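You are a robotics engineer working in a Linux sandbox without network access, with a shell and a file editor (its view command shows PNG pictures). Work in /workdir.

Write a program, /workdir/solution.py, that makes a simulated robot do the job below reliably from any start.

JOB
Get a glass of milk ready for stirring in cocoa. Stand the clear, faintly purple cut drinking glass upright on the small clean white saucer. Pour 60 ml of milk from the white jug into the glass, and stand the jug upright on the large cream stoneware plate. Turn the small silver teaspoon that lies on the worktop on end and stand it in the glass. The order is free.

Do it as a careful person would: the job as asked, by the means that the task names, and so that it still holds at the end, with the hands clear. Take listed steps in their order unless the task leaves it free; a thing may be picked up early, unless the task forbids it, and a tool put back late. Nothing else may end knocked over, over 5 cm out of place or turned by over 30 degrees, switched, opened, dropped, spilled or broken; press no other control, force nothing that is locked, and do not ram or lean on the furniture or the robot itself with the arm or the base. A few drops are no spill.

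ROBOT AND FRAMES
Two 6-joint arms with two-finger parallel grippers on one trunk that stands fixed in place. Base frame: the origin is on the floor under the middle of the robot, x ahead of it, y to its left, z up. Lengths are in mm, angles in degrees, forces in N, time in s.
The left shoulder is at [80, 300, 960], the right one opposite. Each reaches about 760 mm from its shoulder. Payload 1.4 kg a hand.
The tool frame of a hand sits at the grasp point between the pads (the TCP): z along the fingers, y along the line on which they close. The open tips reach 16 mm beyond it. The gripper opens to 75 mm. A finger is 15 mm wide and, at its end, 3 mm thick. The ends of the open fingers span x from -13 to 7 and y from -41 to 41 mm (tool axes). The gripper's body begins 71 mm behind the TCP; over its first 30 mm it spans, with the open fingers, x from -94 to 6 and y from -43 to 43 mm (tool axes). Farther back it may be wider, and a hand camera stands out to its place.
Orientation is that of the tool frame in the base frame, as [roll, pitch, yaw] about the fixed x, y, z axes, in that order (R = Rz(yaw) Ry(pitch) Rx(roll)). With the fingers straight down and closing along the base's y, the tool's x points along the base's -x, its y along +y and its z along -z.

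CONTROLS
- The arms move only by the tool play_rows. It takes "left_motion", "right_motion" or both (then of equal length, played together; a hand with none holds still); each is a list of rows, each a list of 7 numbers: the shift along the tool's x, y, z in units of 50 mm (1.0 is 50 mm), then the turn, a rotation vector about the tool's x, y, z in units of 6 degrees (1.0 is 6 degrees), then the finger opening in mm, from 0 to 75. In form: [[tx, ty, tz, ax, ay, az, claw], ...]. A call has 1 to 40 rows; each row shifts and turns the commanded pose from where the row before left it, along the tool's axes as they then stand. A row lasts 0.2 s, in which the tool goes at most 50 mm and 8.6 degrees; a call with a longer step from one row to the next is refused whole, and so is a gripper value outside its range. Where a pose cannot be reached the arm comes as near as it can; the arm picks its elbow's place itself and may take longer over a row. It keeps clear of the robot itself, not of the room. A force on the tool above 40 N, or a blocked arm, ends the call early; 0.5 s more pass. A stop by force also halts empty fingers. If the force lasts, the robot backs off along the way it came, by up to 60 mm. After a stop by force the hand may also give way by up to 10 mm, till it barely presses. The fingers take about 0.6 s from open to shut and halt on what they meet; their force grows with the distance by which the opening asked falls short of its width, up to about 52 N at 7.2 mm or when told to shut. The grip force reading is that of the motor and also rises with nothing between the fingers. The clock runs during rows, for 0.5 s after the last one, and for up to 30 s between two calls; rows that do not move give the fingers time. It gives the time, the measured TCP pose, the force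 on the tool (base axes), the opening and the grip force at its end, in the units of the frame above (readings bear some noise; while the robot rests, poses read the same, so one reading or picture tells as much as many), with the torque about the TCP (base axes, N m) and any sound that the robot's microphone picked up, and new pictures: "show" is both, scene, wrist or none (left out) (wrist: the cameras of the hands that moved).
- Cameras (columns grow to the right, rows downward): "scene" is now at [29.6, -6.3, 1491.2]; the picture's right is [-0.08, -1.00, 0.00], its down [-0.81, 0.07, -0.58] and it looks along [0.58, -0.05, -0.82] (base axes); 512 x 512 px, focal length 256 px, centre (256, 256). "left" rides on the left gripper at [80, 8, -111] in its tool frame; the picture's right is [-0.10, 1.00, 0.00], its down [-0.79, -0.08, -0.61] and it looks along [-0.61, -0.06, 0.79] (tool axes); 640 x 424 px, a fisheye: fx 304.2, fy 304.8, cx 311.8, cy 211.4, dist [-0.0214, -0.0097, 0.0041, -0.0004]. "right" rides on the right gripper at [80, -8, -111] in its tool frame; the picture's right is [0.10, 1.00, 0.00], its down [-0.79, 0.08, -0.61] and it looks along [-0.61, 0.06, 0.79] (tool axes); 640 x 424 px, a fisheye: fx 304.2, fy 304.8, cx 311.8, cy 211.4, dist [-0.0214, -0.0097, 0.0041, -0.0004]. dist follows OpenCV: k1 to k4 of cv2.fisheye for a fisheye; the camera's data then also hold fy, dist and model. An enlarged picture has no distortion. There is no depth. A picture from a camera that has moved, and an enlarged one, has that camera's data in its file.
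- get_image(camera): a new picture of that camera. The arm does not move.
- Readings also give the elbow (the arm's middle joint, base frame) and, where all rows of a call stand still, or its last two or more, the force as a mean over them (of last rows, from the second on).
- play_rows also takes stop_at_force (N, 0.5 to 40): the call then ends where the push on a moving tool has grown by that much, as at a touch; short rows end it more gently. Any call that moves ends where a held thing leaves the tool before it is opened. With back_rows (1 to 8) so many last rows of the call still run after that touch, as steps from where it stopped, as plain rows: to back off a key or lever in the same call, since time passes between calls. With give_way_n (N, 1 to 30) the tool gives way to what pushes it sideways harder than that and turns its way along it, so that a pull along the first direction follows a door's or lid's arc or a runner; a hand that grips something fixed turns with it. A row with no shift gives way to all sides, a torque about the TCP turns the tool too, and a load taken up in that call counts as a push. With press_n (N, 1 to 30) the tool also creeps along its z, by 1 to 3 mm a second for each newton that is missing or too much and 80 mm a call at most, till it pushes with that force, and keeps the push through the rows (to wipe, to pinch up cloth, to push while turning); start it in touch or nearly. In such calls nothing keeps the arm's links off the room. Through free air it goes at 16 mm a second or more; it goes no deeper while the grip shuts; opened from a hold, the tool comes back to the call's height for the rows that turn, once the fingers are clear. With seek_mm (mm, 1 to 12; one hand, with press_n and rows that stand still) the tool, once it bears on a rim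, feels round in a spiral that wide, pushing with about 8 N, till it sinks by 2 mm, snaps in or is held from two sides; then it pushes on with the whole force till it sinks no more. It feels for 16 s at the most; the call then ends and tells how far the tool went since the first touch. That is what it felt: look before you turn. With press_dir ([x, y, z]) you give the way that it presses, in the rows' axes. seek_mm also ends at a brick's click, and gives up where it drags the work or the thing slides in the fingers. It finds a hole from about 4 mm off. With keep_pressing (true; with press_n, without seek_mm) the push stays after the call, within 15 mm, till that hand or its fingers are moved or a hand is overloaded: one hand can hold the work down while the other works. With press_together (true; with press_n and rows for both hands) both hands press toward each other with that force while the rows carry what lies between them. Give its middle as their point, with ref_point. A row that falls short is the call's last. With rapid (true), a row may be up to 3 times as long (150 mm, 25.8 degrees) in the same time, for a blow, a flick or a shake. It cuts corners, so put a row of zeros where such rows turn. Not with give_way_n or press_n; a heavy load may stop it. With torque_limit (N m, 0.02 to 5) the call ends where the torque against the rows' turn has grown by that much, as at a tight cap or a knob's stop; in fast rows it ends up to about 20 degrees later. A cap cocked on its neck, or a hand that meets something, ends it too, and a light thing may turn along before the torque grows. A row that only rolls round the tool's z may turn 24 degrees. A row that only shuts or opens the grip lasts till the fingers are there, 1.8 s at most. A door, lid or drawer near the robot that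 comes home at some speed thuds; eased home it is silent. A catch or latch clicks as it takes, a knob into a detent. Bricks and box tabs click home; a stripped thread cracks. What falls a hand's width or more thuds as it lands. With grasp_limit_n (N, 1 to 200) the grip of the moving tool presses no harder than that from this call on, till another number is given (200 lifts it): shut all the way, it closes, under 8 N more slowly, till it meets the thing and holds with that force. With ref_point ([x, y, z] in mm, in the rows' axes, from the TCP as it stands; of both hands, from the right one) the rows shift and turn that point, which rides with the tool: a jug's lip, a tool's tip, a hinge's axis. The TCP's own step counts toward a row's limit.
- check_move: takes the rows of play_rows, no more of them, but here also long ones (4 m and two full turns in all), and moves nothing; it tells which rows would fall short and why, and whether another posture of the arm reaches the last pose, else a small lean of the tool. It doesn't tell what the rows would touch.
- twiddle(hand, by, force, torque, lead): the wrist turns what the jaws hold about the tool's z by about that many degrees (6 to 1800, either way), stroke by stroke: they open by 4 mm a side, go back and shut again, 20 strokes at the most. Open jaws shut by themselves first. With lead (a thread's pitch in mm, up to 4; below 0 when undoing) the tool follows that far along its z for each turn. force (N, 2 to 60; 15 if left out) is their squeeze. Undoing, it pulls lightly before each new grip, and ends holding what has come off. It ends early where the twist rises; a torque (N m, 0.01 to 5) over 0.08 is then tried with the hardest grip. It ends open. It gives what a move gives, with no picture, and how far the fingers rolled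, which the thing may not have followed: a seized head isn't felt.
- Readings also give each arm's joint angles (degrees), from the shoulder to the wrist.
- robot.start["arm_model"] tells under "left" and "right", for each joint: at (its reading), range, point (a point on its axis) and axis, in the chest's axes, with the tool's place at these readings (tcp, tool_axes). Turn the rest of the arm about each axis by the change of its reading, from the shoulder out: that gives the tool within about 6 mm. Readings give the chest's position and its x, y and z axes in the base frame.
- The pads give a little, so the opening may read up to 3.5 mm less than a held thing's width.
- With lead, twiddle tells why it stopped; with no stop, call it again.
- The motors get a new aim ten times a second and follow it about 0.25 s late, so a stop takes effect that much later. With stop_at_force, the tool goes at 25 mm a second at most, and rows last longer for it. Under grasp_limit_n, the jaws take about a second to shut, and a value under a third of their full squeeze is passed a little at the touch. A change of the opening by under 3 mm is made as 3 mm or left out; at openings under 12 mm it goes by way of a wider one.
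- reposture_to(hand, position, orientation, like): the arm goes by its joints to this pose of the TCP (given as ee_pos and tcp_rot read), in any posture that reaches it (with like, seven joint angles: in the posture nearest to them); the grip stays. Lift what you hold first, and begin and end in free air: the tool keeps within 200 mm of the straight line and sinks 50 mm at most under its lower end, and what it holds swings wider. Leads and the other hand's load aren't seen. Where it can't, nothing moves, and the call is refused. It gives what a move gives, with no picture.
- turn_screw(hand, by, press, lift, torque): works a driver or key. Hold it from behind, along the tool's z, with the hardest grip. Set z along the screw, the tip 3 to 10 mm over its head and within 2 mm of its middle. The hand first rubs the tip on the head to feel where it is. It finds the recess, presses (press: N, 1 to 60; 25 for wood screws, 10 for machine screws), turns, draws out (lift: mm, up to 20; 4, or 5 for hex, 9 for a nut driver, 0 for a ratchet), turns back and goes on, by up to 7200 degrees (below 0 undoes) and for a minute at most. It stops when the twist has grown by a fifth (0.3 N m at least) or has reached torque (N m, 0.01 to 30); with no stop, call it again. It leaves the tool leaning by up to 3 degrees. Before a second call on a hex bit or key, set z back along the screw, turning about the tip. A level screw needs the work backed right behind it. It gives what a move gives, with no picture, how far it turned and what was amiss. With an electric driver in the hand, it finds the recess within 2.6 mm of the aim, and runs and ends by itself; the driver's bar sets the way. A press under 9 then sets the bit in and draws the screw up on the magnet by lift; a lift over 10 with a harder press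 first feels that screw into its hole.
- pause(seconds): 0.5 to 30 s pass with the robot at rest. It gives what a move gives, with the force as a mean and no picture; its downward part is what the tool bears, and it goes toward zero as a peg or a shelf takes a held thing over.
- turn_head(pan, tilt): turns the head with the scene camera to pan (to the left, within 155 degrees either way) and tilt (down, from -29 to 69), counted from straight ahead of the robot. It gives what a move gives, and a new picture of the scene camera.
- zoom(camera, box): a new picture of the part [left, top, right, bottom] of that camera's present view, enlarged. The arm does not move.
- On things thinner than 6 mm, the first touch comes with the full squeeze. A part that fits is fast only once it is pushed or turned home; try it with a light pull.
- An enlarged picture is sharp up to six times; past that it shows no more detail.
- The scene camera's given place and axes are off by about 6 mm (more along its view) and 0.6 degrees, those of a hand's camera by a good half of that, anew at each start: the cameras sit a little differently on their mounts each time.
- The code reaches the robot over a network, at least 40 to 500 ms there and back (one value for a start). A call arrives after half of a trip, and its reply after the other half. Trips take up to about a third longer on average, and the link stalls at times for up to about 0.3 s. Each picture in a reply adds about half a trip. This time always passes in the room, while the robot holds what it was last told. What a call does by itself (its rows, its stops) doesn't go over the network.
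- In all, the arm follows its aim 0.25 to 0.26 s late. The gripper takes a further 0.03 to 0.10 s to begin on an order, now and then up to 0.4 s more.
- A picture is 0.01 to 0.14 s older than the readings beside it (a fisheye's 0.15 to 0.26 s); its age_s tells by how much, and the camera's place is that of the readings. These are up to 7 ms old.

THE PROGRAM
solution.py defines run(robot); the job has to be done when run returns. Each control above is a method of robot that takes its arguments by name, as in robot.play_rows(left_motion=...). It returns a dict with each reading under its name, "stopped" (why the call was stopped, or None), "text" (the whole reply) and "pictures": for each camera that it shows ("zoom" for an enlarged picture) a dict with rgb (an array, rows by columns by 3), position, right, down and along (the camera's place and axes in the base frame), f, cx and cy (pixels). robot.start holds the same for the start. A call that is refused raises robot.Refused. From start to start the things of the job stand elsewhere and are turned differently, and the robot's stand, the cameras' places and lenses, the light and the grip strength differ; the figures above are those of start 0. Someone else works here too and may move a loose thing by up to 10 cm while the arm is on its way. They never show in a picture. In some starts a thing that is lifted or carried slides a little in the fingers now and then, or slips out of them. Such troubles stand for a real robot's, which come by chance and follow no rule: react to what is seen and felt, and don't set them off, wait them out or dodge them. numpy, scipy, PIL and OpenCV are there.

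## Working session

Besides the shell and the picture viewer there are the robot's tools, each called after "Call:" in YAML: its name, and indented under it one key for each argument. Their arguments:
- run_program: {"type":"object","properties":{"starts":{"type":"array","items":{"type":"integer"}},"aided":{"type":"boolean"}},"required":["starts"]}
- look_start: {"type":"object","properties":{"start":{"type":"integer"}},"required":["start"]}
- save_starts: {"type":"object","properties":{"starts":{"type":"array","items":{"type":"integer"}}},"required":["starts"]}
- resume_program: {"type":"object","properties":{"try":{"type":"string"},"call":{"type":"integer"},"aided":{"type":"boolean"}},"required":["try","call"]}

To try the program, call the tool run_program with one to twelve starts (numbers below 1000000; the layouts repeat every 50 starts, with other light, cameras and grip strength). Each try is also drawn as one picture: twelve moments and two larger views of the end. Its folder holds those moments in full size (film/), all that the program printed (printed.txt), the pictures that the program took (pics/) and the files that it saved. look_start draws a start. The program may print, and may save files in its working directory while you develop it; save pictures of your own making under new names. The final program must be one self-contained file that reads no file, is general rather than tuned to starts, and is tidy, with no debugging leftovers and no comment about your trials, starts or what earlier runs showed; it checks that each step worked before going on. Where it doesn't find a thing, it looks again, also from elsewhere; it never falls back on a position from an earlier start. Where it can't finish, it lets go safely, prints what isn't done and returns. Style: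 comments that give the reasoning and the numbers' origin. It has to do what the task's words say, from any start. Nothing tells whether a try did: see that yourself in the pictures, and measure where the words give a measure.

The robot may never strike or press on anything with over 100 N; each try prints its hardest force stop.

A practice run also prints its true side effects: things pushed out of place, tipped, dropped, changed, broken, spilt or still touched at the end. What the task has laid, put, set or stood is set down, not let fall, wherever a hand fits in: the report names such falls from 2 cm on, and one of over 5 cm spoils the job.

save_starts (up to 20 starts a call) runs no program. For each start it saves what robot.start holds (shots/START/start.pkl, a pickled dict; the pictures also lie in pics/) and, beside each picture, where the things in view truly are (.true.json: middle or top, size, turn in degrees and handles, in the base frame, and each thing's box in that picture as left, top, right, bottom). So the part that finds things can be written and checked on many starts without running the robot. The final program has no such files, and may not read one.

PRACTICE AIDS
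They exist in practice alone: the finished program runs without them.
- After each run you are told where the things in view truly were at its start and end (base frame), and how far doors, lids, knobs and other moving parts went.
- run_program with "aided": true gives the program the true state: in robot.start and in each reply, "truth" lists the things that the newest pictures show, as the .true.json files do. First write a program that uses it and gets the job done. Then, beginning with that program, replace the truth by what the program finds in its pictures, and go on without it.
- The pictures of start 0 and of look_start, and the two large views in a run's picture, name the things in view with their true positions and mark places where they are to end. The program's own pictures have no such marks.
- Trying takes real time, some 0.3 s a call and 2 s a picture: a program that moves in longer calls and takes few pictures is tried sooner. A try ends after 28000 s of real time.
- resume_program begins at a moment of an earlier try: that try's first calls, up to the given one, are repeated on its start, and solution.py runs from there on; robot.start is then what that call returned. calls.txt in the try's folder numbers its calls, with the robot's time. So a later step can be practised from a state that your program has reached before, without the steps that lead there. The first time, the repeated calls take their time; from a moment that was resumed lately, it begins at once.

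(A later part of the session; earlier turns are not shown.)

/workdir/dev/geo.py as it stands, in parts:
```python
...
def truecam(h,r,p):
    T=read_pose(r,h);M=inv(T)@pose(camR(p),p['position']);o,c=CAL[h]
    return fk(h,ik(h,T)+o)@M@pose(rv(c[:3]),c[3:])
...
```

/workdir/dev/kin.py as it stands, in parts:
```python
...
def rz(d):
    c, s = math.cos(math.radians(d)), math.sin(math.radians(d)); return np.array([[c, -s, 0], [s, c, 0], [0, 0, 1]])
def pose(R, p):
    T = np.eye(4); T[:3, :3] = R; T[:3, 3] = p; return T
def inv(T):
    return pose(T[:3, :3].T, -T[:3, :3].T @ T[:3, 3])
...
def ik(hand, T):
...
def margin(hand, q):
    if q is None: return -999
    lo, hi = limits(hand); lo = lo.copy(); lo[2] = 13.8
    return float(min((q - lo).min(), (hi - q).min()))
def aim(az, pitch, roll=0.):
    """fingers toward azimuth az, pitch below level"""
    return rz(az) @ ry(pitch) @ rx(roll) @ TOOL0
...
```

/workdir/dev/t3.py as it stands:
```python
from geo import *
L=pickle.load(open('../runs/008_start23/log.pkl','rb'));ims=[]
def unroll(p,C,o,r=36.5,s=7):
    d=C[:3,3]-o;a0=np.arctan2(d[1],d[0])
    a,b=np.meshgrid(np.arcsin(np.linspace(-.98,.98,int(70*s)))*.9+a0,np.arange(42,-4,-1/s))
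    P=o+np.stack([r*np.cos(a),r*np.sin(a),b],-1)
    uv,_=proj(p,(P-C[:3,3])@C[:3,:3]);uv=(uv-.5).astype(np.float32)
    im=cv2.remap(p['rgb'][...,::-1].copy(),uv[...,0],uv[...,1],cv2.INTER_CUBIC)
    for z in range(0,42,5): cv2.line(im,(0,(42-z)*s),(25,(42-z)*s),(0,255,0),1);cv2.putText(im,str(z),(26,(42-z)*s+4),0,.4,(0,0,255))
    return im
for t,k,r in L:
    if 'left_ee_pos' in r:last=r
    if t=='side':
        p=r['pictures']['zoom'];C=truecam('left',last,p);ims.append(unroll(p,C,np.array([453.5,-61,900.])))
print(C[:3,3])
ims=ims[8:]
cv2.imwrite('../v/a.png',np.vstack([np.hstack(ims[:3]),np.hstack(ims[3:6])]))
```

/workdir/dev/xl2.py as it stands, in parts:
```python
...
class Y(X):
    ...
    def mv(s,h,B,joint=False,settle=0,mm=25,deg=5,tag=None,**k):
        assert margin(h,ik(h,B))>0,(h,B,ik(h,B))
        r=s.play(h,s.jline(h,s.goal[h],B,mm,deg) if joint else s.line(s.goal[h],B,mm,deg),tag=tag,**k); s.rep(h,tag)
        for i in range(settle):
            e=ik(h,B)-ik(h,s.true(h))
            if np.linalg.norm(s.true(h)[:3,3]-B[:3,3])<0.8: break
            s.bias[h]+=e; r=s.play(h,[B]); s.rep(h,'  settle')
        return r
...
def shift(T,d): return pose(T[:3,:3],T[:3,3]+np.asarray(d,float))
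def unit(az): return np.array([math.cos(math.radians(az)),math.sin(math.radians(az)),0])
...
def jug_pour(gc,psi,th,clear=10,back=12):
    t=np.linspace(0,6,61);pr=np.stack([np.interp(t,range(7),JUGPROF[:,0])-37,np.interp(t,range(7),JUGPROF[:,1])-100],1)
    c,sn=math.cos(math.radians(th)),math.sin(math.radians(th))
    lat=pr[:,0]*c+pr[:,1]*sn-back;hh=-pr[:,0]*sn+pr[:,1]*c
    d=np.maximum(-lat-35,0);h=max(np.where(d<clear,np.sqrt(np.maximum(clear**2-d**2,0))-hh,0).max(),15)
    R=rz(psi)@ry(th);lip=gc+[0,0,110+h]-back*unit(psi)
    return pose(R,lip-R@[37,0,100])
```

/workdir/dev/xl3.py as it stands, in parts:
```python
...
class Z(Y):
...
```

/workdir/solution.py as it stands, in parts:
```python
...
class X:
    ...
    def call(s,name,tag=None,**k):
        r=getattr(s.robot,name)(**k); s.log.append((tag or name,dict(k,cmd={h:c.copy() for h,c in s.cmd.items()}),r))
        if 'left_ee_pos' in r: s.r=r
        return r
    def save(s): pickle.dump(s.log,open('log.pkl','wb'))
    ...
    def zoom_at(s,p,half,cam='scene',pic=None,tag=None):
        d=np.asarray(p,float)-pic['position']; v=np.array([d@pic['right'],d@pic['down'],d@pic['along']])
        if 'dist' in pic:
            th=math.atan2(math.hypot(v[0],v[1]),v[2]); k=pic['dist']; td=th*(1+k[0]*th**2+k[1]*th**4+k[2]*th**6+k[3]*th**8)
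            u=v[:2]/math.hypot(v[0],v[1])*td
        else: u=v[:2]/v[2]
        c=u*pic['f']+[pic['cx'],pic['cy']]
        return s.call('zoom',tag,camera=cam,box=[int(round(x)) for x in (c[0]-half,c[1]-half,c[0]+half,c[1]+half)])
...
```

View /workdir/v/a.png

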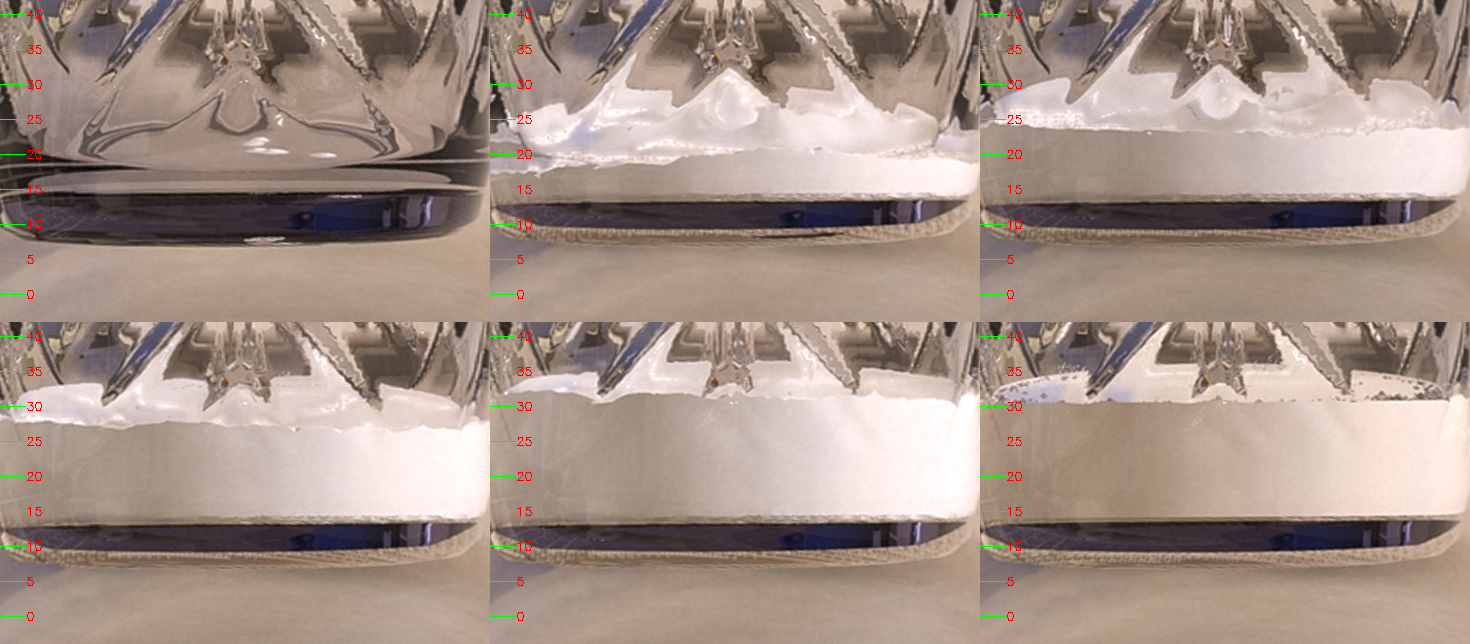

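```bash
cd /workdir/dev; cat > e6.py <<'E'
def run(robot):
    x=Z(robot,'006_start23',40)
    try:
        h='right';G=inv(pose(rz(90),[570,-80,900]))@pose(aim(45,37.7),[570.7,-80.5,984.9])
        x.load[h]=(3.0,(inv(G)@[0,0,40,1])[:3])
        gc=np.array([455,-60,900.]);psi=117
        x.mv(h,pose(rz(90),[580,-100,960])@G); print(x.th('milk jug'))
        x.mv(h,pose(rz(psi),[520,-170,990])@G); print(x.th('milk jug'))
        if SPILL: gc=gc+[30,-80,0];psi=105
        r=x.mv('left',pose(aim(-45,27),gc*[1,1,0]*(1-SPILL)+SPILL*np.array([455,-60,0])+[0,0,945]-110*unit(-45)),show='wrist');lp=r['pictures']['left']
        x.mv(h,shift(jug_pour(gc,psi,20),-30*unit(psi))@G,settle=1)
        x.mv(h,jug_pour(gc,psi,40)@G);x.mv(h,jug_pour(gc,psi,55)@G)
        for th in range(60,126,5):
            if margin(h,ik(h,jug_pour(gc,psi,th)@G))<2: print('limit',th);break
            x.mv(h,jug_pour(gc,psi,th)@G,deg=2,mm=8,tag='tilt%d'%th)
            x.call('pause',seconds=5); print(x.th('milk jug'))
            if not SPILL: x.zoom_at(gc+[0,0,25],55,'left',lp,tag='side')
    finally: x.save()
E
(cat kin.py xlib.py xl2.py xl3.py e6.py; echo SPILL=1) > ../solution.py
```

```text
(no output)
```

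Call:
resume_program:
  try: "006_start23"
  call: 40
  aided: true

```text
start 23: the program ran to its end; ended at 159 s after 35 calls; force stops 0; side effects: milk jug tipped; spilled 81 ml or g; milk jug is still touched; purple glass is still touched; something was spilt; picture: runs/009_start23/film.png
truly, at the start (base frame, mm): drinking glass middle [562.0, 268.0, 955.0], turned 18.0 degrees; saucer middle [615.0, 44.0, 910.0], turned -73.0 degrees; milk jug middle [570.0, -108.0, 950.0], turned -90.0 degrees; large stoneware plate middle [530.0, -330.0, 912.0], turned -90.0 degrees; teaspoon middle [440.0, 331.0, 907.0], turned 50.0 degrees; purple glass top [562.0, 268.0, 908.0], turned 18.0 degrees; dish brush middle [480.0, 650.0, 920.0], turned -90.0 degrees; notepad middle [697.0, -220.0, 904.0], turned -90.0 degrees; left crockery cupboard door middle [427.0, 393.0, 506.0], turned to 0.0 degrees (shut 0.0, open 108.0); mug middle [705.0, 232.0, 947.0], turned -115.0 degrees; mug middle [725.0, -390.0, 947.0], turned -120.0 degrees; side plate middle [742.0, 410.0, 910.0], turned -90.0 degrees
truly, at the end (base frame, mm): drinking glass middle [449.0, -86.0, 955.0], turned -19.0 degrees; saucer middle [615.0, 44.0, 910.0], turned -73.0 degrees; milk jug middle [485.0, -170.0, 1117.0], turned 110.0 degrees; large stoneware plate middle [530.0, -330.0, 912.0], turned -90.0 degrees; teaspoon middle [440.0, 331.0, 907.0], turned 50.0 degrees; purple glass top [449.0, -86.0, 908.0], turned -19.0 degrees; notepad middle [697.0, -220.0, 904.0], turned -90.0 degrees; mug middle [725.0, -390.0, 947.0], turned -120.0 degrees; mug middle [705.0, 232.0, 947.0], turned -115.0 degrees; right crockery cupboard door middle [427.0, -15.0, 506.0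], turned to 0.0 degrees (shut 0.0, open 108.0)
truly, parts that move: left crockery cupboard door turns from 0 (shut) to 108 (open) degrees: 0 at the start, 0 to 0 on the way, 0 at the end; right crockery cupboard door turns from 0 (shut) to 108 (open) degrees: 0 at the start, 0 to 0 on the way, 0 at the end
0.8 47.5
{'centre': [502.0, -218.0, 1061.0], 'yaw': -73.0, 'tilt': 68, 'foot_top_z': [989.0, 1133.0]}
tilt75 r t=85 [ 494.  -174.4 1062.1] e [-1.1  0.5  4.8] dq [ 0.  -0.8  0.  -0.1  0.4 -0.2] F [-4.5, -4.6, -4.3] w 60.8 47.2
{'centre': [502.0, -214.0, 1068.0], 'yaw': -73.0, 'tilt': 73, 'foot_top_z': [999.0, 1138.0]}
tilt80 r t=92 [ 493.4 -172.6 1063.5] e [-0.9 -0.5  4.2] dq [-0.1 -0.7 -0.1  0.1  0.5  0.2] F [-2.3, -4.3, -5.0] w 60.8 47.1
{'centre': [501.0, -212.0, 1072.0], 'yaw': -73.0, 'tilt': 78, 'foot_top_z': [1005.0, 1139.0]}
tilt85 r t=98 [ 493.5 -169.5 1067. ] e [ 0.  -0.5  5.9] dq [-0.1 -0.8 -0.1 -0.2  0.3 -0.5] F [0.3, 2.0, -0.1] w 60.8 47.1
{'centre': [501.0, -208.0, 1079.0], 'yaw': -71.0, 'tilt': 84, 'foot_top_z': [1016.0, 1141.0]}
tilt90 r t=105 [ 492.2 -166.3 1067. ] e [-0.5 -0.3  4.5] dq [-0.  -0.9  0.3 -0.6  0.3 -0.3] F [-1.8, -2.6, -3.1] w 60.5 47.1
{'centre': [499.0, -203.0, 1082.0], 'yaw': -65.0, 'tilt': 88, 'foot_top_z': [1023.0, 1141.0]}
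tilt95 r t=112 [ 490.8 -163.3 1069.8] e [-1.1 -0.6  6.1] dq [ 0.  -0.9  0.1 -0.2  0.1 -0.2] F [4.2, 5.0, -0.4] w 60.5 46.3
{'centre': [497.0, -198.0, 1086.0], 'yaw': 97.0, 'tilt': 94, 'foot_top_z': [1025.0, 1147.0]}
tilt100 r t=119 [ 489.4 -160.5 1074.4] e [-1.6 -1.   9.9] dq [ 0.  -1.2 -0.1 -0.2 -0.2  0. ] F [-3.1, -4.4, -1.6] w 60.5 47.1
{'centre': [495.0, -194.0, 1095.0], 'yaw': 108.0, 'tilt': 99, 'foot_top_z': [1031.0, 1160.0]}
tilt105 r t=126 [ 489.5 -156.2 1080.9] e [-0.5 -0.1 15.8] dq [ 0.1 -1.5 -0.8 -0.5 -0.4 -0.2] F [0.4, 0.9, 1.6] w 60.5 47.2
{'centre': [494.0, -187.0, 1104.0], 'yaw': 112.0, 'tilt': 103, 'foot_top_z': [1035.0, 1172.0]}
tilt110 r t=133 [ 488.1 -153.6 1085.8] e [-1.  -0.9 20.4] dq [ 0.  -2.  -0.7 -1.4 -0.8 -0.4] F [0.4, 1.9, 3.2] w 60.5 47.2
{'centre': [492.0, -183.0, 1111.0], 'yaw': 113.0, 'tilt': 108, 'foot_top_z': [1039.0, 1183.0]}
tilt115 r t=140 [ 486.5 -150.9 1082. ] e [-1.7 -1.6 16.7] dq [ 0.  -1.3 -0.7 -0.8 -1.5  0.1] F [0.1, -0.1, -0.1] w 60.5 47.2
{'centre': [489.0, -178.0, 1109.0], 'yaw': 109.0, 'tilt': 114, 'foot_top_z': [1035.0, 1183.0]}
tilt120 r t=147 [ 485.2 -147.2 1085.2] e [-2.1 -1.3 20.2] dq [ 0.  -1.6 -0.8 -2.  -1.7 -0.5] F [1.5, 4.4, 1.8] w 60.5 46.7
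{'centre': [487.0, -171.0, 1115.0], 'yaw': 110.0, 'tilt': 118, 'foot_top_z': [1039.0, 1191.0]}
tilt125 r t=154 [ 483.9 -146.  1086.4] e [-2.6 -3.5 22. ] dq [-0.1 -1.3 -5.5 11.4  0.1 10.3] F [0.5, 2.1, 2.3] w 60.5 47.0
{'centre': [485.0, -170.0, 1117.0], 'yaw': 110.0, 'tilt': 120, 'foot_top_z': [1040.0, 1194.0]}
```

```bash
cd /workdir/dev; sed -i 's/range(60,126,5)/range(60,111,5)/; s/gc=np.array(\[455,-60,900.\])/gc=np.array([455,-60,905.])/' e6.py; (cat kin.py xlib.py xl2.py xl3.py e6.py; echo SPILL=0) > ../solution.py
```

```text
(no output)
```

Call:
resume_program:
  try: "006_start23"
  call: 40
  aided: true

```text
start 23: the program ran to its end; ended at 141 s after 40 calls; force stops 0; side effects: milk jug tipped; milk jug is still touched; picture: runs/010_start23/film.png
truly, at the start (base frame, mm): drinking glass middle [562.0, 268.0, 955.0], turned 18.0 degrees; saucer middle [615.0, 44.0, 910.0], turned -73.0 degrees; milk jug middle [570.0, -108.0, 950.0], turned -90.0 degrees; large stoneware plate middle [530.0, -330.0, 912.0], turned -90.0 degrees; teaspoon middle [440.0, 331.0, 907.0], turned 50.0 degrees; purple glass top [562.0, 268.0, 908.0], turned 18.0 degrees; dish brush middle [480.0, 650.0, 920.0], turned -90.0 degrees; notepad middle [697.0, -220.0, 904.0], turned -90.0 degrees; left crockery cupboard door middle [427.0, 393.0, 506.0], turned to 0.0 degrees (shut 0.0, open 108.0); mug middle [705.0, 232.0, 947.0], turned -115.0 degrees; mug middle [725.0, -390.0, 947.0], turned -120.0 degrees; side plate middle [742.0, 410.0, 910.0], turned -90.0 degrees
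truly, at the end (base frame, mm): drinking glass middle [456.0, -66.0, 955.0], turned -17.0 degrees; saucer middle [615.0, 44.0, 910.0], turned -73.0 degrees; milk jug middle [475.0, -112.0, 1096.0], turned 145.0 degrees; large stoneware plate middle [530.0, -330.0, 912.0], turned -90.0 degrees; teaspoon middle [440.0, 331.0, 907.0], turned 50.0 degrees; purple glass top [456.0, -66.0, 908.0], turned -17.0 degrees; notepad middle [697.0, -220.0, 904.0], turned -90.0 degrees; mug middle [705.0, 232.0, 947.0], turned -115.0 degrees; mug middle [725.0, -390.0, 947.0], turned -120.0 degrees; right crockery cupboard door middle [427.0, -15.0, 506.0], turned to 0.0 degrees (shut 0.0, open 108.0)
truly, parts that move: left crockery cupboard door turns from 0 (shut) to 108 (open) degrees: 0 at the start, 0 to 0 on the way, 0 at the end; right crockery cupboard door turns from 0 (shut) to 108 (open) degrees: 0 at the start, 0 to 0 on the way, 0 at the end
3 [ 474.8 -101.9 1061.5] e [-1.6 -1.3  1.9] dq [-0.1 -0.7  0.6 -0.2  0.3 -0.1] F [4.6, 2.8, -0.7] w 59.9 42.2
tilt60 r t=64 [ 474.7  -99.7 1063.3] e [-0.8 -0.9  4.8] dq [-0.1 -0.6 -0.2  0.2  0.2  0.2] F [3.4, 4.3, 0.9] w 59.9 42.0
{'centre': [489.0, -138.0, 1059.0], 'yaw': -68.0, 'tilt': 57, 'foot_top_z': [981.0, 1137.0]}
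tilt65 r t=71 [ 472.9  -97.2 1060.5] e [-1.5 -0.5  2.6] dq [-0.  -0.5  0.1  0.1  0.3  0.4] F [-3.4, -3.9, -4.1] w 59.9 42.4
{'centre': [487.0, -136.0, 1060.0], 'yaw': -69.0, 'tilt': 62, 'foot_top_z': [983.0, 1137.0]}
tilt70 r t=78 [ 472.7  -95.1 1064.2] e [-0.6 -0.7  4.1] dq [-0.2 -0.5 -0.3  0.2  0.5  0.1] F [-0.6, 1.2, -1.2] w 59.9 41.9
{'centre': [487.0, -134.0, 1067.0], 'yaw': -70.0, 'tilt': 66, 'foot_top_z': [992.0, 1142.0]}
tilt75 r t=85 [ 471.6  -92.1 1065.9] e [-0.5 -0.1  3.6] dq [ 0.  -0.4 -0.2  0.1  0.1  0.2] F [-3.2, -5.4, -5.5] w 59.9 41.9
{'centre': [486.0, -130.0, 1072.0], 'yaw': -71.0, 'tilt': 72, 'foot_top_z': [999.0, 1144.0]}
tilt80 r t=92 [ 470.3  -90.2 1070.5] e [-0.5 -0.7  6.2] dq [-0.  -0.7 -0.3  0.1  0.  -0. ] F [2.6, 4.2, 0.3] w 59.9 42.7
{'centre': [484.0, -127.0, 1079.0], 'yaw': -76.0, 'tilt': 77, 'foot_top_z': [1010.0, 1149.0]}
tilt85 r t=99 [ 469.1  -87.9 1071.2] e [-0.2 -1.2  5.2] dq [-0.1 -0.7  0.  -0.2  0.   0.1] F [-0.1, -0.1, -0.8] w 59.9 42.3
{'centre': [482.0, -124.0, 1083.0], 'yaw': -83.0, 'tilt': 82, 'foot_top_z': [1017.0, 1149.0]}
tilt90 r t=106 [ 467.6  -85.3 1075.2] e [-0.3 -1.5  7.7] dq [-0.1 -0.6 -0.5  0.3 -0.2  0.1] F [1.0, 2.0, 0.3] w 59.9 41.9
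{'centre': [479.0, -120.0, 1089.0], 'yaw': -106.0, 'tilt': 87, 'foot_top_z': [1027.0, 1151.0]}
tilt95 r t=114 [ 465.5  -82.5 1073.9] e [-0.9 -1.6  5.3] dq [-0.  -1.   0.6 -0.7 -0.2 -0.4] F [-0.3, 1.1, -0.5] w 59.9 41.7
{'centre': [477.0, -115.0, 1092.0], 'yaw': 174.0, 'tilt': 92, 'foot_top_z': [1031.0, 1153.0]}
tilt100 r t=121 [ 464.8  -80.9 1076.9] e [-0.1 -3.   7.4] dq [-0.4 -1.2 -0.4  0.5  1.   0.4] F [-0.2, -0.8, -0.2] w 59.9 41.4
{'centre': [475.0, -113.0, 1096.0], 'yaw': 146.0, 'tilt': 96, 'foot_top_z': [1033.0, 1160.0]}
tilt105 r t=128 [ 464.7  -80.7 1076.4] e [ 1.4 -5.9  6.3] dq [-1.3 -2.  -2.1  3.7  5.5  3.3] F [0.1, 0.2, -1.0] w 59.9 42.0
{'centre': [475.0, -112.0, 1096.0], 'yaw': 145.0, 'tilt': 96, 'foot_top_z': [1032.0, 1160.0]}
tilt110 r t=135 [ 464.6  -80.4 1075.8] e [ 2.9 -8.8  5.4] dq [-2.  -2.4 -4.5  8.4  9.7  7.5] F [-0.1, -0.6, -1.1] w 59.9 42.3
{'centre': [475.0, -112.0, 1096.0], 'yaw': 145.0, 'tilt': 96, 'foot_top_z': [1032.0, 1159.0]}
```

```bash
cd /workdir/runs/010_start23; head -12 printed.txt | cut -c1-170; cd /workdir/dev; cat > t4.py <<'E'
from geo import *
L=pickle.load(open('../runs/010_start23/log.pkl','rb'));ims=[]
for t,k,r in L:
    if t in('tilt105','tilt110'): print([l for l in r['text'].split('\n') if not l.startswith(('left_','right_','chest','head'))])
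exec(open('t3.py').read().split('ims=[]')[1].split('for t,k')[0])
for t,k,r in L:
    if 'left_ee_pos' in r:last=r
    if t=='side':
        p=r['pictures']['zoom'];C=truecam('left',last,p);ims.append(cv2.resize(unroll(p,C,np.array([453.5,-61,905.])),None,fx=.8,fy=.8,interpolation=cv2.INTER_AREA))
print(C[:3,3],len(ims))
ims=ims[1:10]
cv2.imwrite('../v/a.png',np.vstack([np.hstack(ims[i:i+3]) for i in(0,3,6)]))
E
python3 t4.py
```

```text
 r t=54 [ 580.9 -102.4 1047.8] e [ 0.2 -1.9  2.9] dq [-0.2 -0.1 -0.4  0.4  0.1  0.1] F [-2.7, 0.1, -3.8] w 59.9 42.5
{'centre': [577.0, -126.0, 1012.0], 'yaw': -92.0, 'tilt': 2, 'foot_top_z': [959.0, 1065.0]}
 r t=56 [ 518.6 -171.1 1076.5] e [-2.2 -1.   1.6] dq [-0.1 -1.1  1.4 -0.7 -0.2  0.3] F [-11.8, 1.0, -9.3] w 59.9 42.8
{'centre': [524.0, -193.0, 1042.0], 'yaw': -65.0, 'tilt': 2, 'foot_top_z': [989.0, 1095.0]}
 l t=57 [375.   18.1 942.3] e [-2.2  0.3 -2.7] dq [-0.2 -0.   0.7 -0.5  0.1 -0.2] F [-1.5, 3.3, 1.2] w 75.0 0.0
 r t=59 [ 493.2 -132.6 1089.7] e [ 0.1  0.5 -4.4] dq [ 0.   0.4  0.2  0.1  0.1 -0.1] F [2.5, 0.3, -3.0] w 59.9 42.3
  settle r t=60 [ 491.4 -133.2 1094.3] e [-1.7 -0.1  0.2] dq [-0.  -0.6  0.9 -0.4  0.2 -0. ] F [6.4, 1.0, 1.2] w 59.9 43.1
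 r t=62 [ 477.6 -104.9 1069.8] e [-0.9 -0.3  1.9] dq [-0.  -0.3  0.   0.1  0.1 -0. ] F [9.3, 4.4, 2.0] w 59.9 43.0
 r t=63 [ 474.8 -101.9 1061.5] e [-1.6 -1.3  1.9] dq [-0.1 -0.7  0.6 -0.2  0.3 -0.1] F [4.6, 2.8, -0.7] w 59.9 42.2
tilt60 r t=64 [ 474.7  -99.7 1063.3] e [-0.8 -0.9  4.8] dq [-0.1 -0.6 -0.2  0.2  0.2  0.2] F [3.4, 4.3, 0.9] w 59.9 42.0
{'centre': [489.0, -138.0, 1059.0], 'yaw': -68.0, 'tilt': 57, 'foot_top_z': [981.0, 1137.0]}
tilt65 r t=71 [ 472.9  -97.2 1060.5] e [-1.5 -0.5  2.6] dq [-0.  -0.5  0.1  0.1  0.3  0.4] F [-3.4, -3.9, -4.1] w 59.9 42.4
['t: 127.6', "right joints allow a turn about the tool's z of: [200.0, -40.0]"]
['t: 134.7', "right joints allow a turn about the tool's z of: [200.0, -40.0]"]
[283.86 119.16 922.34] 11
```

View /workdir/v/a.png

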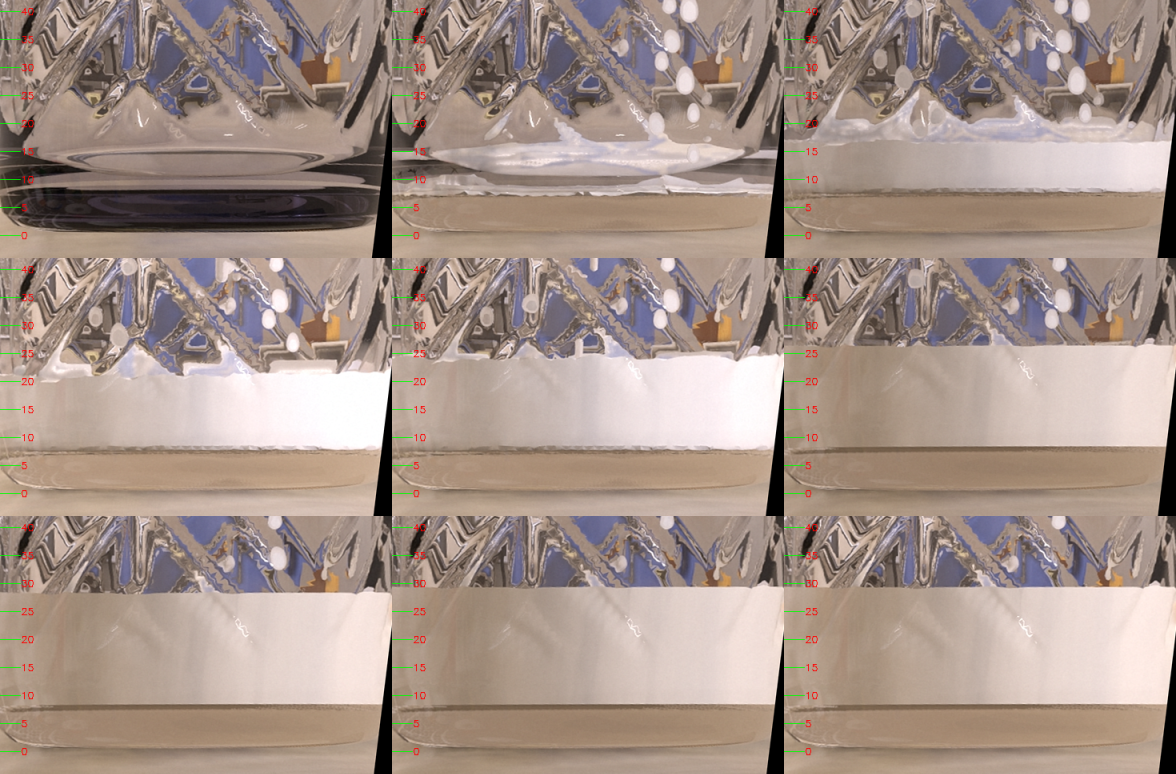

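```bash
cd /workdir; ls; ls dev runs; wc -l dev/*.py; cat dev/kin.py
```

```text
dev
k0.py
pics
runs
shots
solution.py
start0
tab.py
v
dev:
an.py
an2.py
an3.py
ba.py
e1.py
e2.py
e3.py
e4.py
e5.py
e6.py
geo.py
kin.py
mont.py
sfm.py
t1.py
t2.py
t3.py
t4.py
xl2.py
xl3.py
xlib.py

runs:
003_start0
004_start23
005_start13
005_start23
006_start23
007_start23
008_start23
009_start23
010_start23
    6 dev/an.py
   31 dev/an2.py
   14 dev/an3.py
   31 dev/ba.py
   19 dev/e1.py
   28 dev/e2.py
   21 dev/e3.py
   29 dev/e4.py
   22 dev/e5.py
   18 dev/e6.py
   20 dev/geo.py
   62 dev/kin.py
   11 dev/mont.py
   65 dev/sfm.py
   15 dev/t1.py
    9 dev/t2.py
   17 dev/t3.py
   12 dev/t4.py
   36 dev/xl2.py
   24 dev/xl3.py
   53 dev/xlib.py
  543 total
import math
import numpy as np
from scipy.spatial.transform import Rotation

SIDE = {"left": 1.0, "right": -1.0}
def rot(axis, deg):
    return Rotation.from_rotvec(np.asarray(axis, float) * math.radians(deg)).as_matrix()
def rx(d):
    c, s = math.cos(math.radians(d)), math.sin(math.radians(d)); return np.array([[1, 0, 0], [0, c, -s], [0, s, c]])
def ry(d):
    c, s = math.cos(math.radians(d)), math.sin(math.radians(d)); return np.array([[c, 0, s], [0, 1, 0], [-s, 0, c]])
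def rz(d):
    c, s = math.cos(math.radians(d)), math.sin(math.radians(d)); return np.array([[c, -s, 0], [s, c, 0], [0, 0, 1]])
def pose(R, p):
    T = np.eye(4); T[:3, :3] = R; T[:3, 3] = p; return T
def inv(T):
    return pose(T[:3, :3].T, -T[:3, :3].T @ T[:3, 3])
TOOL0 = np.array([[0, 0, 1.], [0, 1, 0], [-1, 0, 0]])
UP, FORE, FOFF, WR, HAND, CRANK = 264., 245., 60., 74., 166.3, 44.
def own(hand, a):
    s = SIDE[hand]
    return np.array([-s * a[0], a[1], a[3], a[4], s * (a[5] - 90), -s * a[6]])
def limits(hand):
    lo = np.array([-173 if hand == "left" else -148, -88, 2, -88, -88, -118.])
    hi = np.array([148 if hand == "left" else 173, 118, 175, 88, 88, 118.])
    return lo, hi
def chain(hand, q):
    R = rz(q[0]); b = np.array([60., 300 * SIDE[hand], 960.])
    sh = b + R @ [20., 0, 0]
    R = R @ ry(q[1]); el = sh + R @ [0, 0, UP]
    R = R @ ry(q[2] - 90); wr = el + R @ [FORE, 0, FOFF]
    R = R @ ry(q[3]); wc = wr + R @ [WR, 0, 0]
    R = R @ rz(q[4]) @ rx(q[5])
    return sh, el, wr, wc, pose(R @ TOOL0, wc + R @ [HAND, 0, -CRANK])
def fk(hand, q):
    return chain(hand, q)[4]
def ik(hand, T):
    x, z = T[:3, 0], T[:3, 2]
    w = T[:3, 3] - HAND * z - CRANK * x - [60., 300 * SIDE[hand], 960.]
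    yaw = math.degrees(math.atan2(w[1], w[0]))
    B = rz(-yaw); w = B @ w; z = B @ z
    wy = math.degrees(math.asin(max(-1, min(1, z[1]))))
    pitch = math.degrees(math.atan2(-z[2], z[0]))
    r, h = w[0] - 20 - WR * math.cos(math.radians(pitch)), w[2] + WR * math.sin(math.radians(pitch))
    L = math.hypot(FORE, FOFF); d = math.hypot(r, h)
    c = (UP * UP + L * L - d * d) / (2 * UP * L)
    if abs(c) >= 1: return None
    inner = math.degrees(math.acos(c))
    sh = math.degrees(math.atan2(r, h)) - math.degrees(math.acos((UP * UP + d * d - L * L) / (2 * UP * d)))
    el = 180 - inner + math.degrees(math.atan2(FOFF, FORE))
    wp = (pitch - sh - (el - 90) + 180) % 360 - 180
    M = (rz(yaw) @ ry(pitch) @ rz(wy)).T @ T[:3, :3] @ TOOL0.T
    return np.array([yaw, sh, el, wp, wy, math.degrees(math.atan2(M[2, 1], M[1, 1]))])
def margin(hand, q):
    if q is None: return -999
    lo, hi = limits(hand); lo = lo.copy(); lo[2] = 13.8
    return float(min((q - lo).min(), (hi - q).min()))
def aim(az, pitch, roll=0.):
    """fingers toward azimuth az, pitch below level"""
    return rz(az) @ ry(pitch) @ rx(roll) @ TOOL0
def read_pose(r, hand):
    return pose(Rotation.from_euler("xyz", r[hand + "_tcp_rot"], degrees=True).as_matrix(), r[hand + "_ee_pos"])
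```

```bash
cd /workdir; cat dev/xlib.py dev/xl2.py dev/xl3.py
```

```text
import pickle, os
np.set_printoptions(precision=1,suppress=True,linewidth=160)
class X:
    def __init__(s,robot):
        s.robot=robot; s.log=[]; s.r=robot.start; s.log.append(('start',{},robot.start))
        s.cmd={h:read_pose(s.r,h) for h in SIDE}; s.grip={h:75. for h in SIDE}
    def call(s,name,tag=None,**k):
        r=getattr(s.robot,name)(**k); s.log.append((tag or name,dict(k,cmd={h:c.copy() for h,c in s.cmd.items()}),r))
        if 'left_ee_pos' in r: s.r=r
        return r
    def save(s): pickle.dump(s.log,open('log.pkl','wb'))
    def T(s,h): return read_pose(s.r,h)
    def q(s,h): return own(h,s.r[h+'_joint angles'])
    def rows(s,h,path,start=None,grip=None):
        cur=s.cmd[h] if start is None else start; out=[]
        if grip is not None: s.grip[h]=grip
        for T in path:
            D=inv(cur)@T
            out.append(list(D[:3,3]/50)+list(np.degrees(Rotation.from_matrix(D[:3,:3]).as_rotvec())/6)+[s.grip[h]]); cur=T
        s.cmd[h]=cur
        return [[float(v) for v in r] for r in out]
    def line(s,A,B,mm=30,deg=6,n=None):
        v=Rotation.from_matrix(A[:3,:3].T@B[:3,:3]).as_rotvec()
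        n=n or max(1,int(math.ceil(max(np.linalg.norm(B[:3,3]-A[:3,3])/mm,np.degrees(np.linalg.norm(v))/deg))))
        return [pose(A[:3,:3]@Rotation.from_rotvec(v*k/n).as_matrix(),A[:3,3]+(B[:3,3]-A[:3,3])*k/n) for k in range(1,n+1)]
    def jline(s,h,A,B,mm=30,deg=6):
        a,b=ik(h,A),ik(h,B)
        for n in range(1,200):
            P=[fk(h,a+(b-a)*k/n) for k in range(n+1)]
            if all(np.linalg.norm(P[k+1][:3,3]-P[k][:3,3])<=mm and np.degrees(Rotation.from_matrix(P[k][:3,:3].T@P[k+1][:3,:3]).magnitude())<=deg for k in range(n)): return P[1:]
    def go(s,h,B,joint=False,grip=None,mm=30,deg=6,tag=None,quiet=False,**k):
        A=s.cmd[h]
        if margin(h,ik(h,B))<0: print('UNREACHABLE',h,B[:3,3],ik(h,B)); return
        path=s.jline(h,A,B,mm,deg) if joint else s.line(A,B,mm,deg)
        for i in range(0,len(path),40):
            r=s.call('play_rows',tag,**{h+'_motion':s.rows(h,path[i:i+40],grip=grip)},**k)
            if r['stopped']: break
        if not quiet: s.show(h,tag)
        return r
    def show(s,h,tag=''):
        T=s.T(h); c=ik(h,s.cmd[h])
        print(tag or '',h,'t=%.1f'%s.r['t'],'pos',T[:3,3],'err',T[:3,3]-s.cmd[h][:3,3],'dq',None if c is None else s.q(h)-c,'F',s.r[h+'_contact_force'],'w',s.r[h+'_grip_width'],s.r[h+'_gripper_force'],s.r['stopped'] or '')
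    def truth(s,name,r=None):
        for t in (r or s.robot.start)['truth']:
            if t['name']==name: return t
    def zoom_at(s,p,half,cam='scene',pic=None,tag=None):
        d=np.asarray(p,float)-pic['position']; v=np.array([d@pic['right'],d@pic['down'],d@pic['along']])
        if 'dist' in pic:
            th=math.atan2(math.hypot(v[0],v[1]),v[2]); k=pic['dist']; td=th*(1+k[0]*th**2+k[1]*th**4+k[2]*th**6+k[3]*th**8)
            u=v[:2]/math.hypot(v[0],v[1])*td
        else: u=v[:2]/v[2]
        c=u*pic['f']+[pic['cx'],pic['cy']]
        return s.call('zoom',tag,camera=cam,box=[int(round(x)) for x in (c[0]-half,c[1]-half,c[0]+half,c[1]+half)])
OFF={'left':np.array([-0.23,0.17,-0.87,2.13,2.51,-2.32]),'right':np.array([-0.1,0.29,-0.75,0.57,1.77,-0.6])}
class Y(X):
    def __init__(s,robot):
        X.__init__(s,robot); s.bias={h:np.zeros(6) for h in SIDE}; s.goal={h:s.true(h) for h in SIDE}
    def true(s,h): return fk(h,ik(h,s.T(h))+OFF[h])
    def play(s,h,path,grip=None,tag=None,**k):
        P=[fk(h,ik(h,T)-OFF[h]+s.bias[h]) for T in path]; s.goal[h]=path[-1]
        for i in range(0,len(P),40):
            r=s.call('play_rows',tag,**{h+'_motion':s.rows(h,P[i:i+40],grip=grip)},**k)
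            if r['stopped']: print('STOPPED',r['stopped']); break
        return r
    def mv(s,h,B,joint=False,settle=0,mm=25,deg=5,tag=None,**k):
        assert margin(h,ik(h,B))>0,(h,B,ik(h,B))
        r=s.play(h,s.jline(h,s.goal[h],B,mm,deg) if joint else s.line(s.goal[h],B,mm,deg),tag=tag,**k); s.rep(h,tag)
        for i in range(settle):
            e=ik(h,B)-ik(h,s.true(h))
            if np.linalg.norm(s.true(h)[:3,3]-B[:3,3])<0.8: break
            s.bias[h]+=e; r=s.play(h,[B]); s.rep(h,'  settle')
        return r
    def rep(s,h,tag):
        T=s.true(h); G=s.goal[h]
        print(tag or '',h[0],'t=%.0f'%s.r['t'],T[:3,3],'e',T[:3,3]-G[:3,3],'dq',ik(h,T)-ik(h,G),'F',s.r[h+'_contact_force'],'w',s.r[h+'_grip_width'],s.r[h+'_gripper_force'])
    def shut(s,h,w,**k):
        r=s.play(h,[s.goal[h]],grip=w,**k); s.rep(h,'grip'); return r
    def th(s,n):
        t=s.truth(n,s.r); return t and {k:v for k,v in t.items() if k not in('name','size','handles')}
def shift(T,d): return pose(T[:3,:3],T[:3,3]+np.asarray(d,float))
def unit(az): return np.array([math.cos(math.radians(az)),math.sin(math.radians(az)),0])
JUGPROF=np.array([(28,0),(33,18),(37.5,38),(35,56),(31,72),(28.5,85),(37,100)],float)
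def jug_pour(gc,psi,th,clear=10,back=12):
    t=np.linspace(0,6,61);pr=np.stack([np.interp(t,range(7),JUGPROF[:,0])-37,np.interp(t,range(7),JUGPROF[:,1])-100],1)
    c,sn=math.cos(math.radians(th)),math.sin(math.radians(th))
    lat=pr[:,0]*c+pr[:,1]*sn-back;hh=-pr[:,0]*sn+pr[:,1]*c
    d=np.maximum(-lat-35,0);h=max(np.where(d<clear,np.sqrt(np.maximum(clear**2-d**2,0))-hh,0).max(),15)
    R=rz(psi)@ry(th);lip=gc+[0,0,110+h]-back*unit(psi)
    return pose(R,lip-R@[37,0,100])
KP=np.array([80,80,80,10,10,10.]);FRIC=np.array([.2,.45,.5,.4,.35,.3])
def sag(h,q,com):
    """joint give in degrees for 1 N hanging at com (tool frame)"""
    z0=(fk(h,q)@np.r_[com,1])[2]
    dz=np.array([(fk(h,q+.01*e)@np.r_[com,1])[2]-z0 for e in np.eye(6)])/math.radians(.01)/1000
    return np.degrees(-dz/KP)
class Z(Y):
    def __init__(s,robot,run=None,call=None):
        Y.__init__(s,robot); s.load={h:(0,np.zeros(3)) for h in SIDE}; s.dir={h:np.zeros(6) for h in SIDE}
        if run:
            L=pickle.load(open('/workdir/runs/'+run+'/log.pkl','rb')); s.cmd=L[call][1]['cmd']
            for t,k,r in L[1:call+1]:
                for h in SIDE:
                    if h+'_motion' in k: s.grip[h]=k[h+'_motion'][-1][6]
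    def play(s,h,path,grip=None,tag=None,**k):
        P=[];q0=ik(h,s.goal[h])
        for T in path:
            q=ik(h,T);s.dir[h]=np.clip(s.dir[h]+(q-q0)/.3,-1,1);q0=q
            P.append(fk(h,q-OFF[h]+s.bias[h]+FRIC*s.dir[h]-s.load[h][0]*sag(h,q,s.load[h][1])))
        s.goal[h]=path[-1]
        for i in range(0,len(P),40):
            r=s.call('play_rows',tag,**{h+'_motion':s.rows(h,P[i:i+40],grip=grip)},**k)
            if r['stopped']: print('STOPPED',r['stopped']); break
        return r
```

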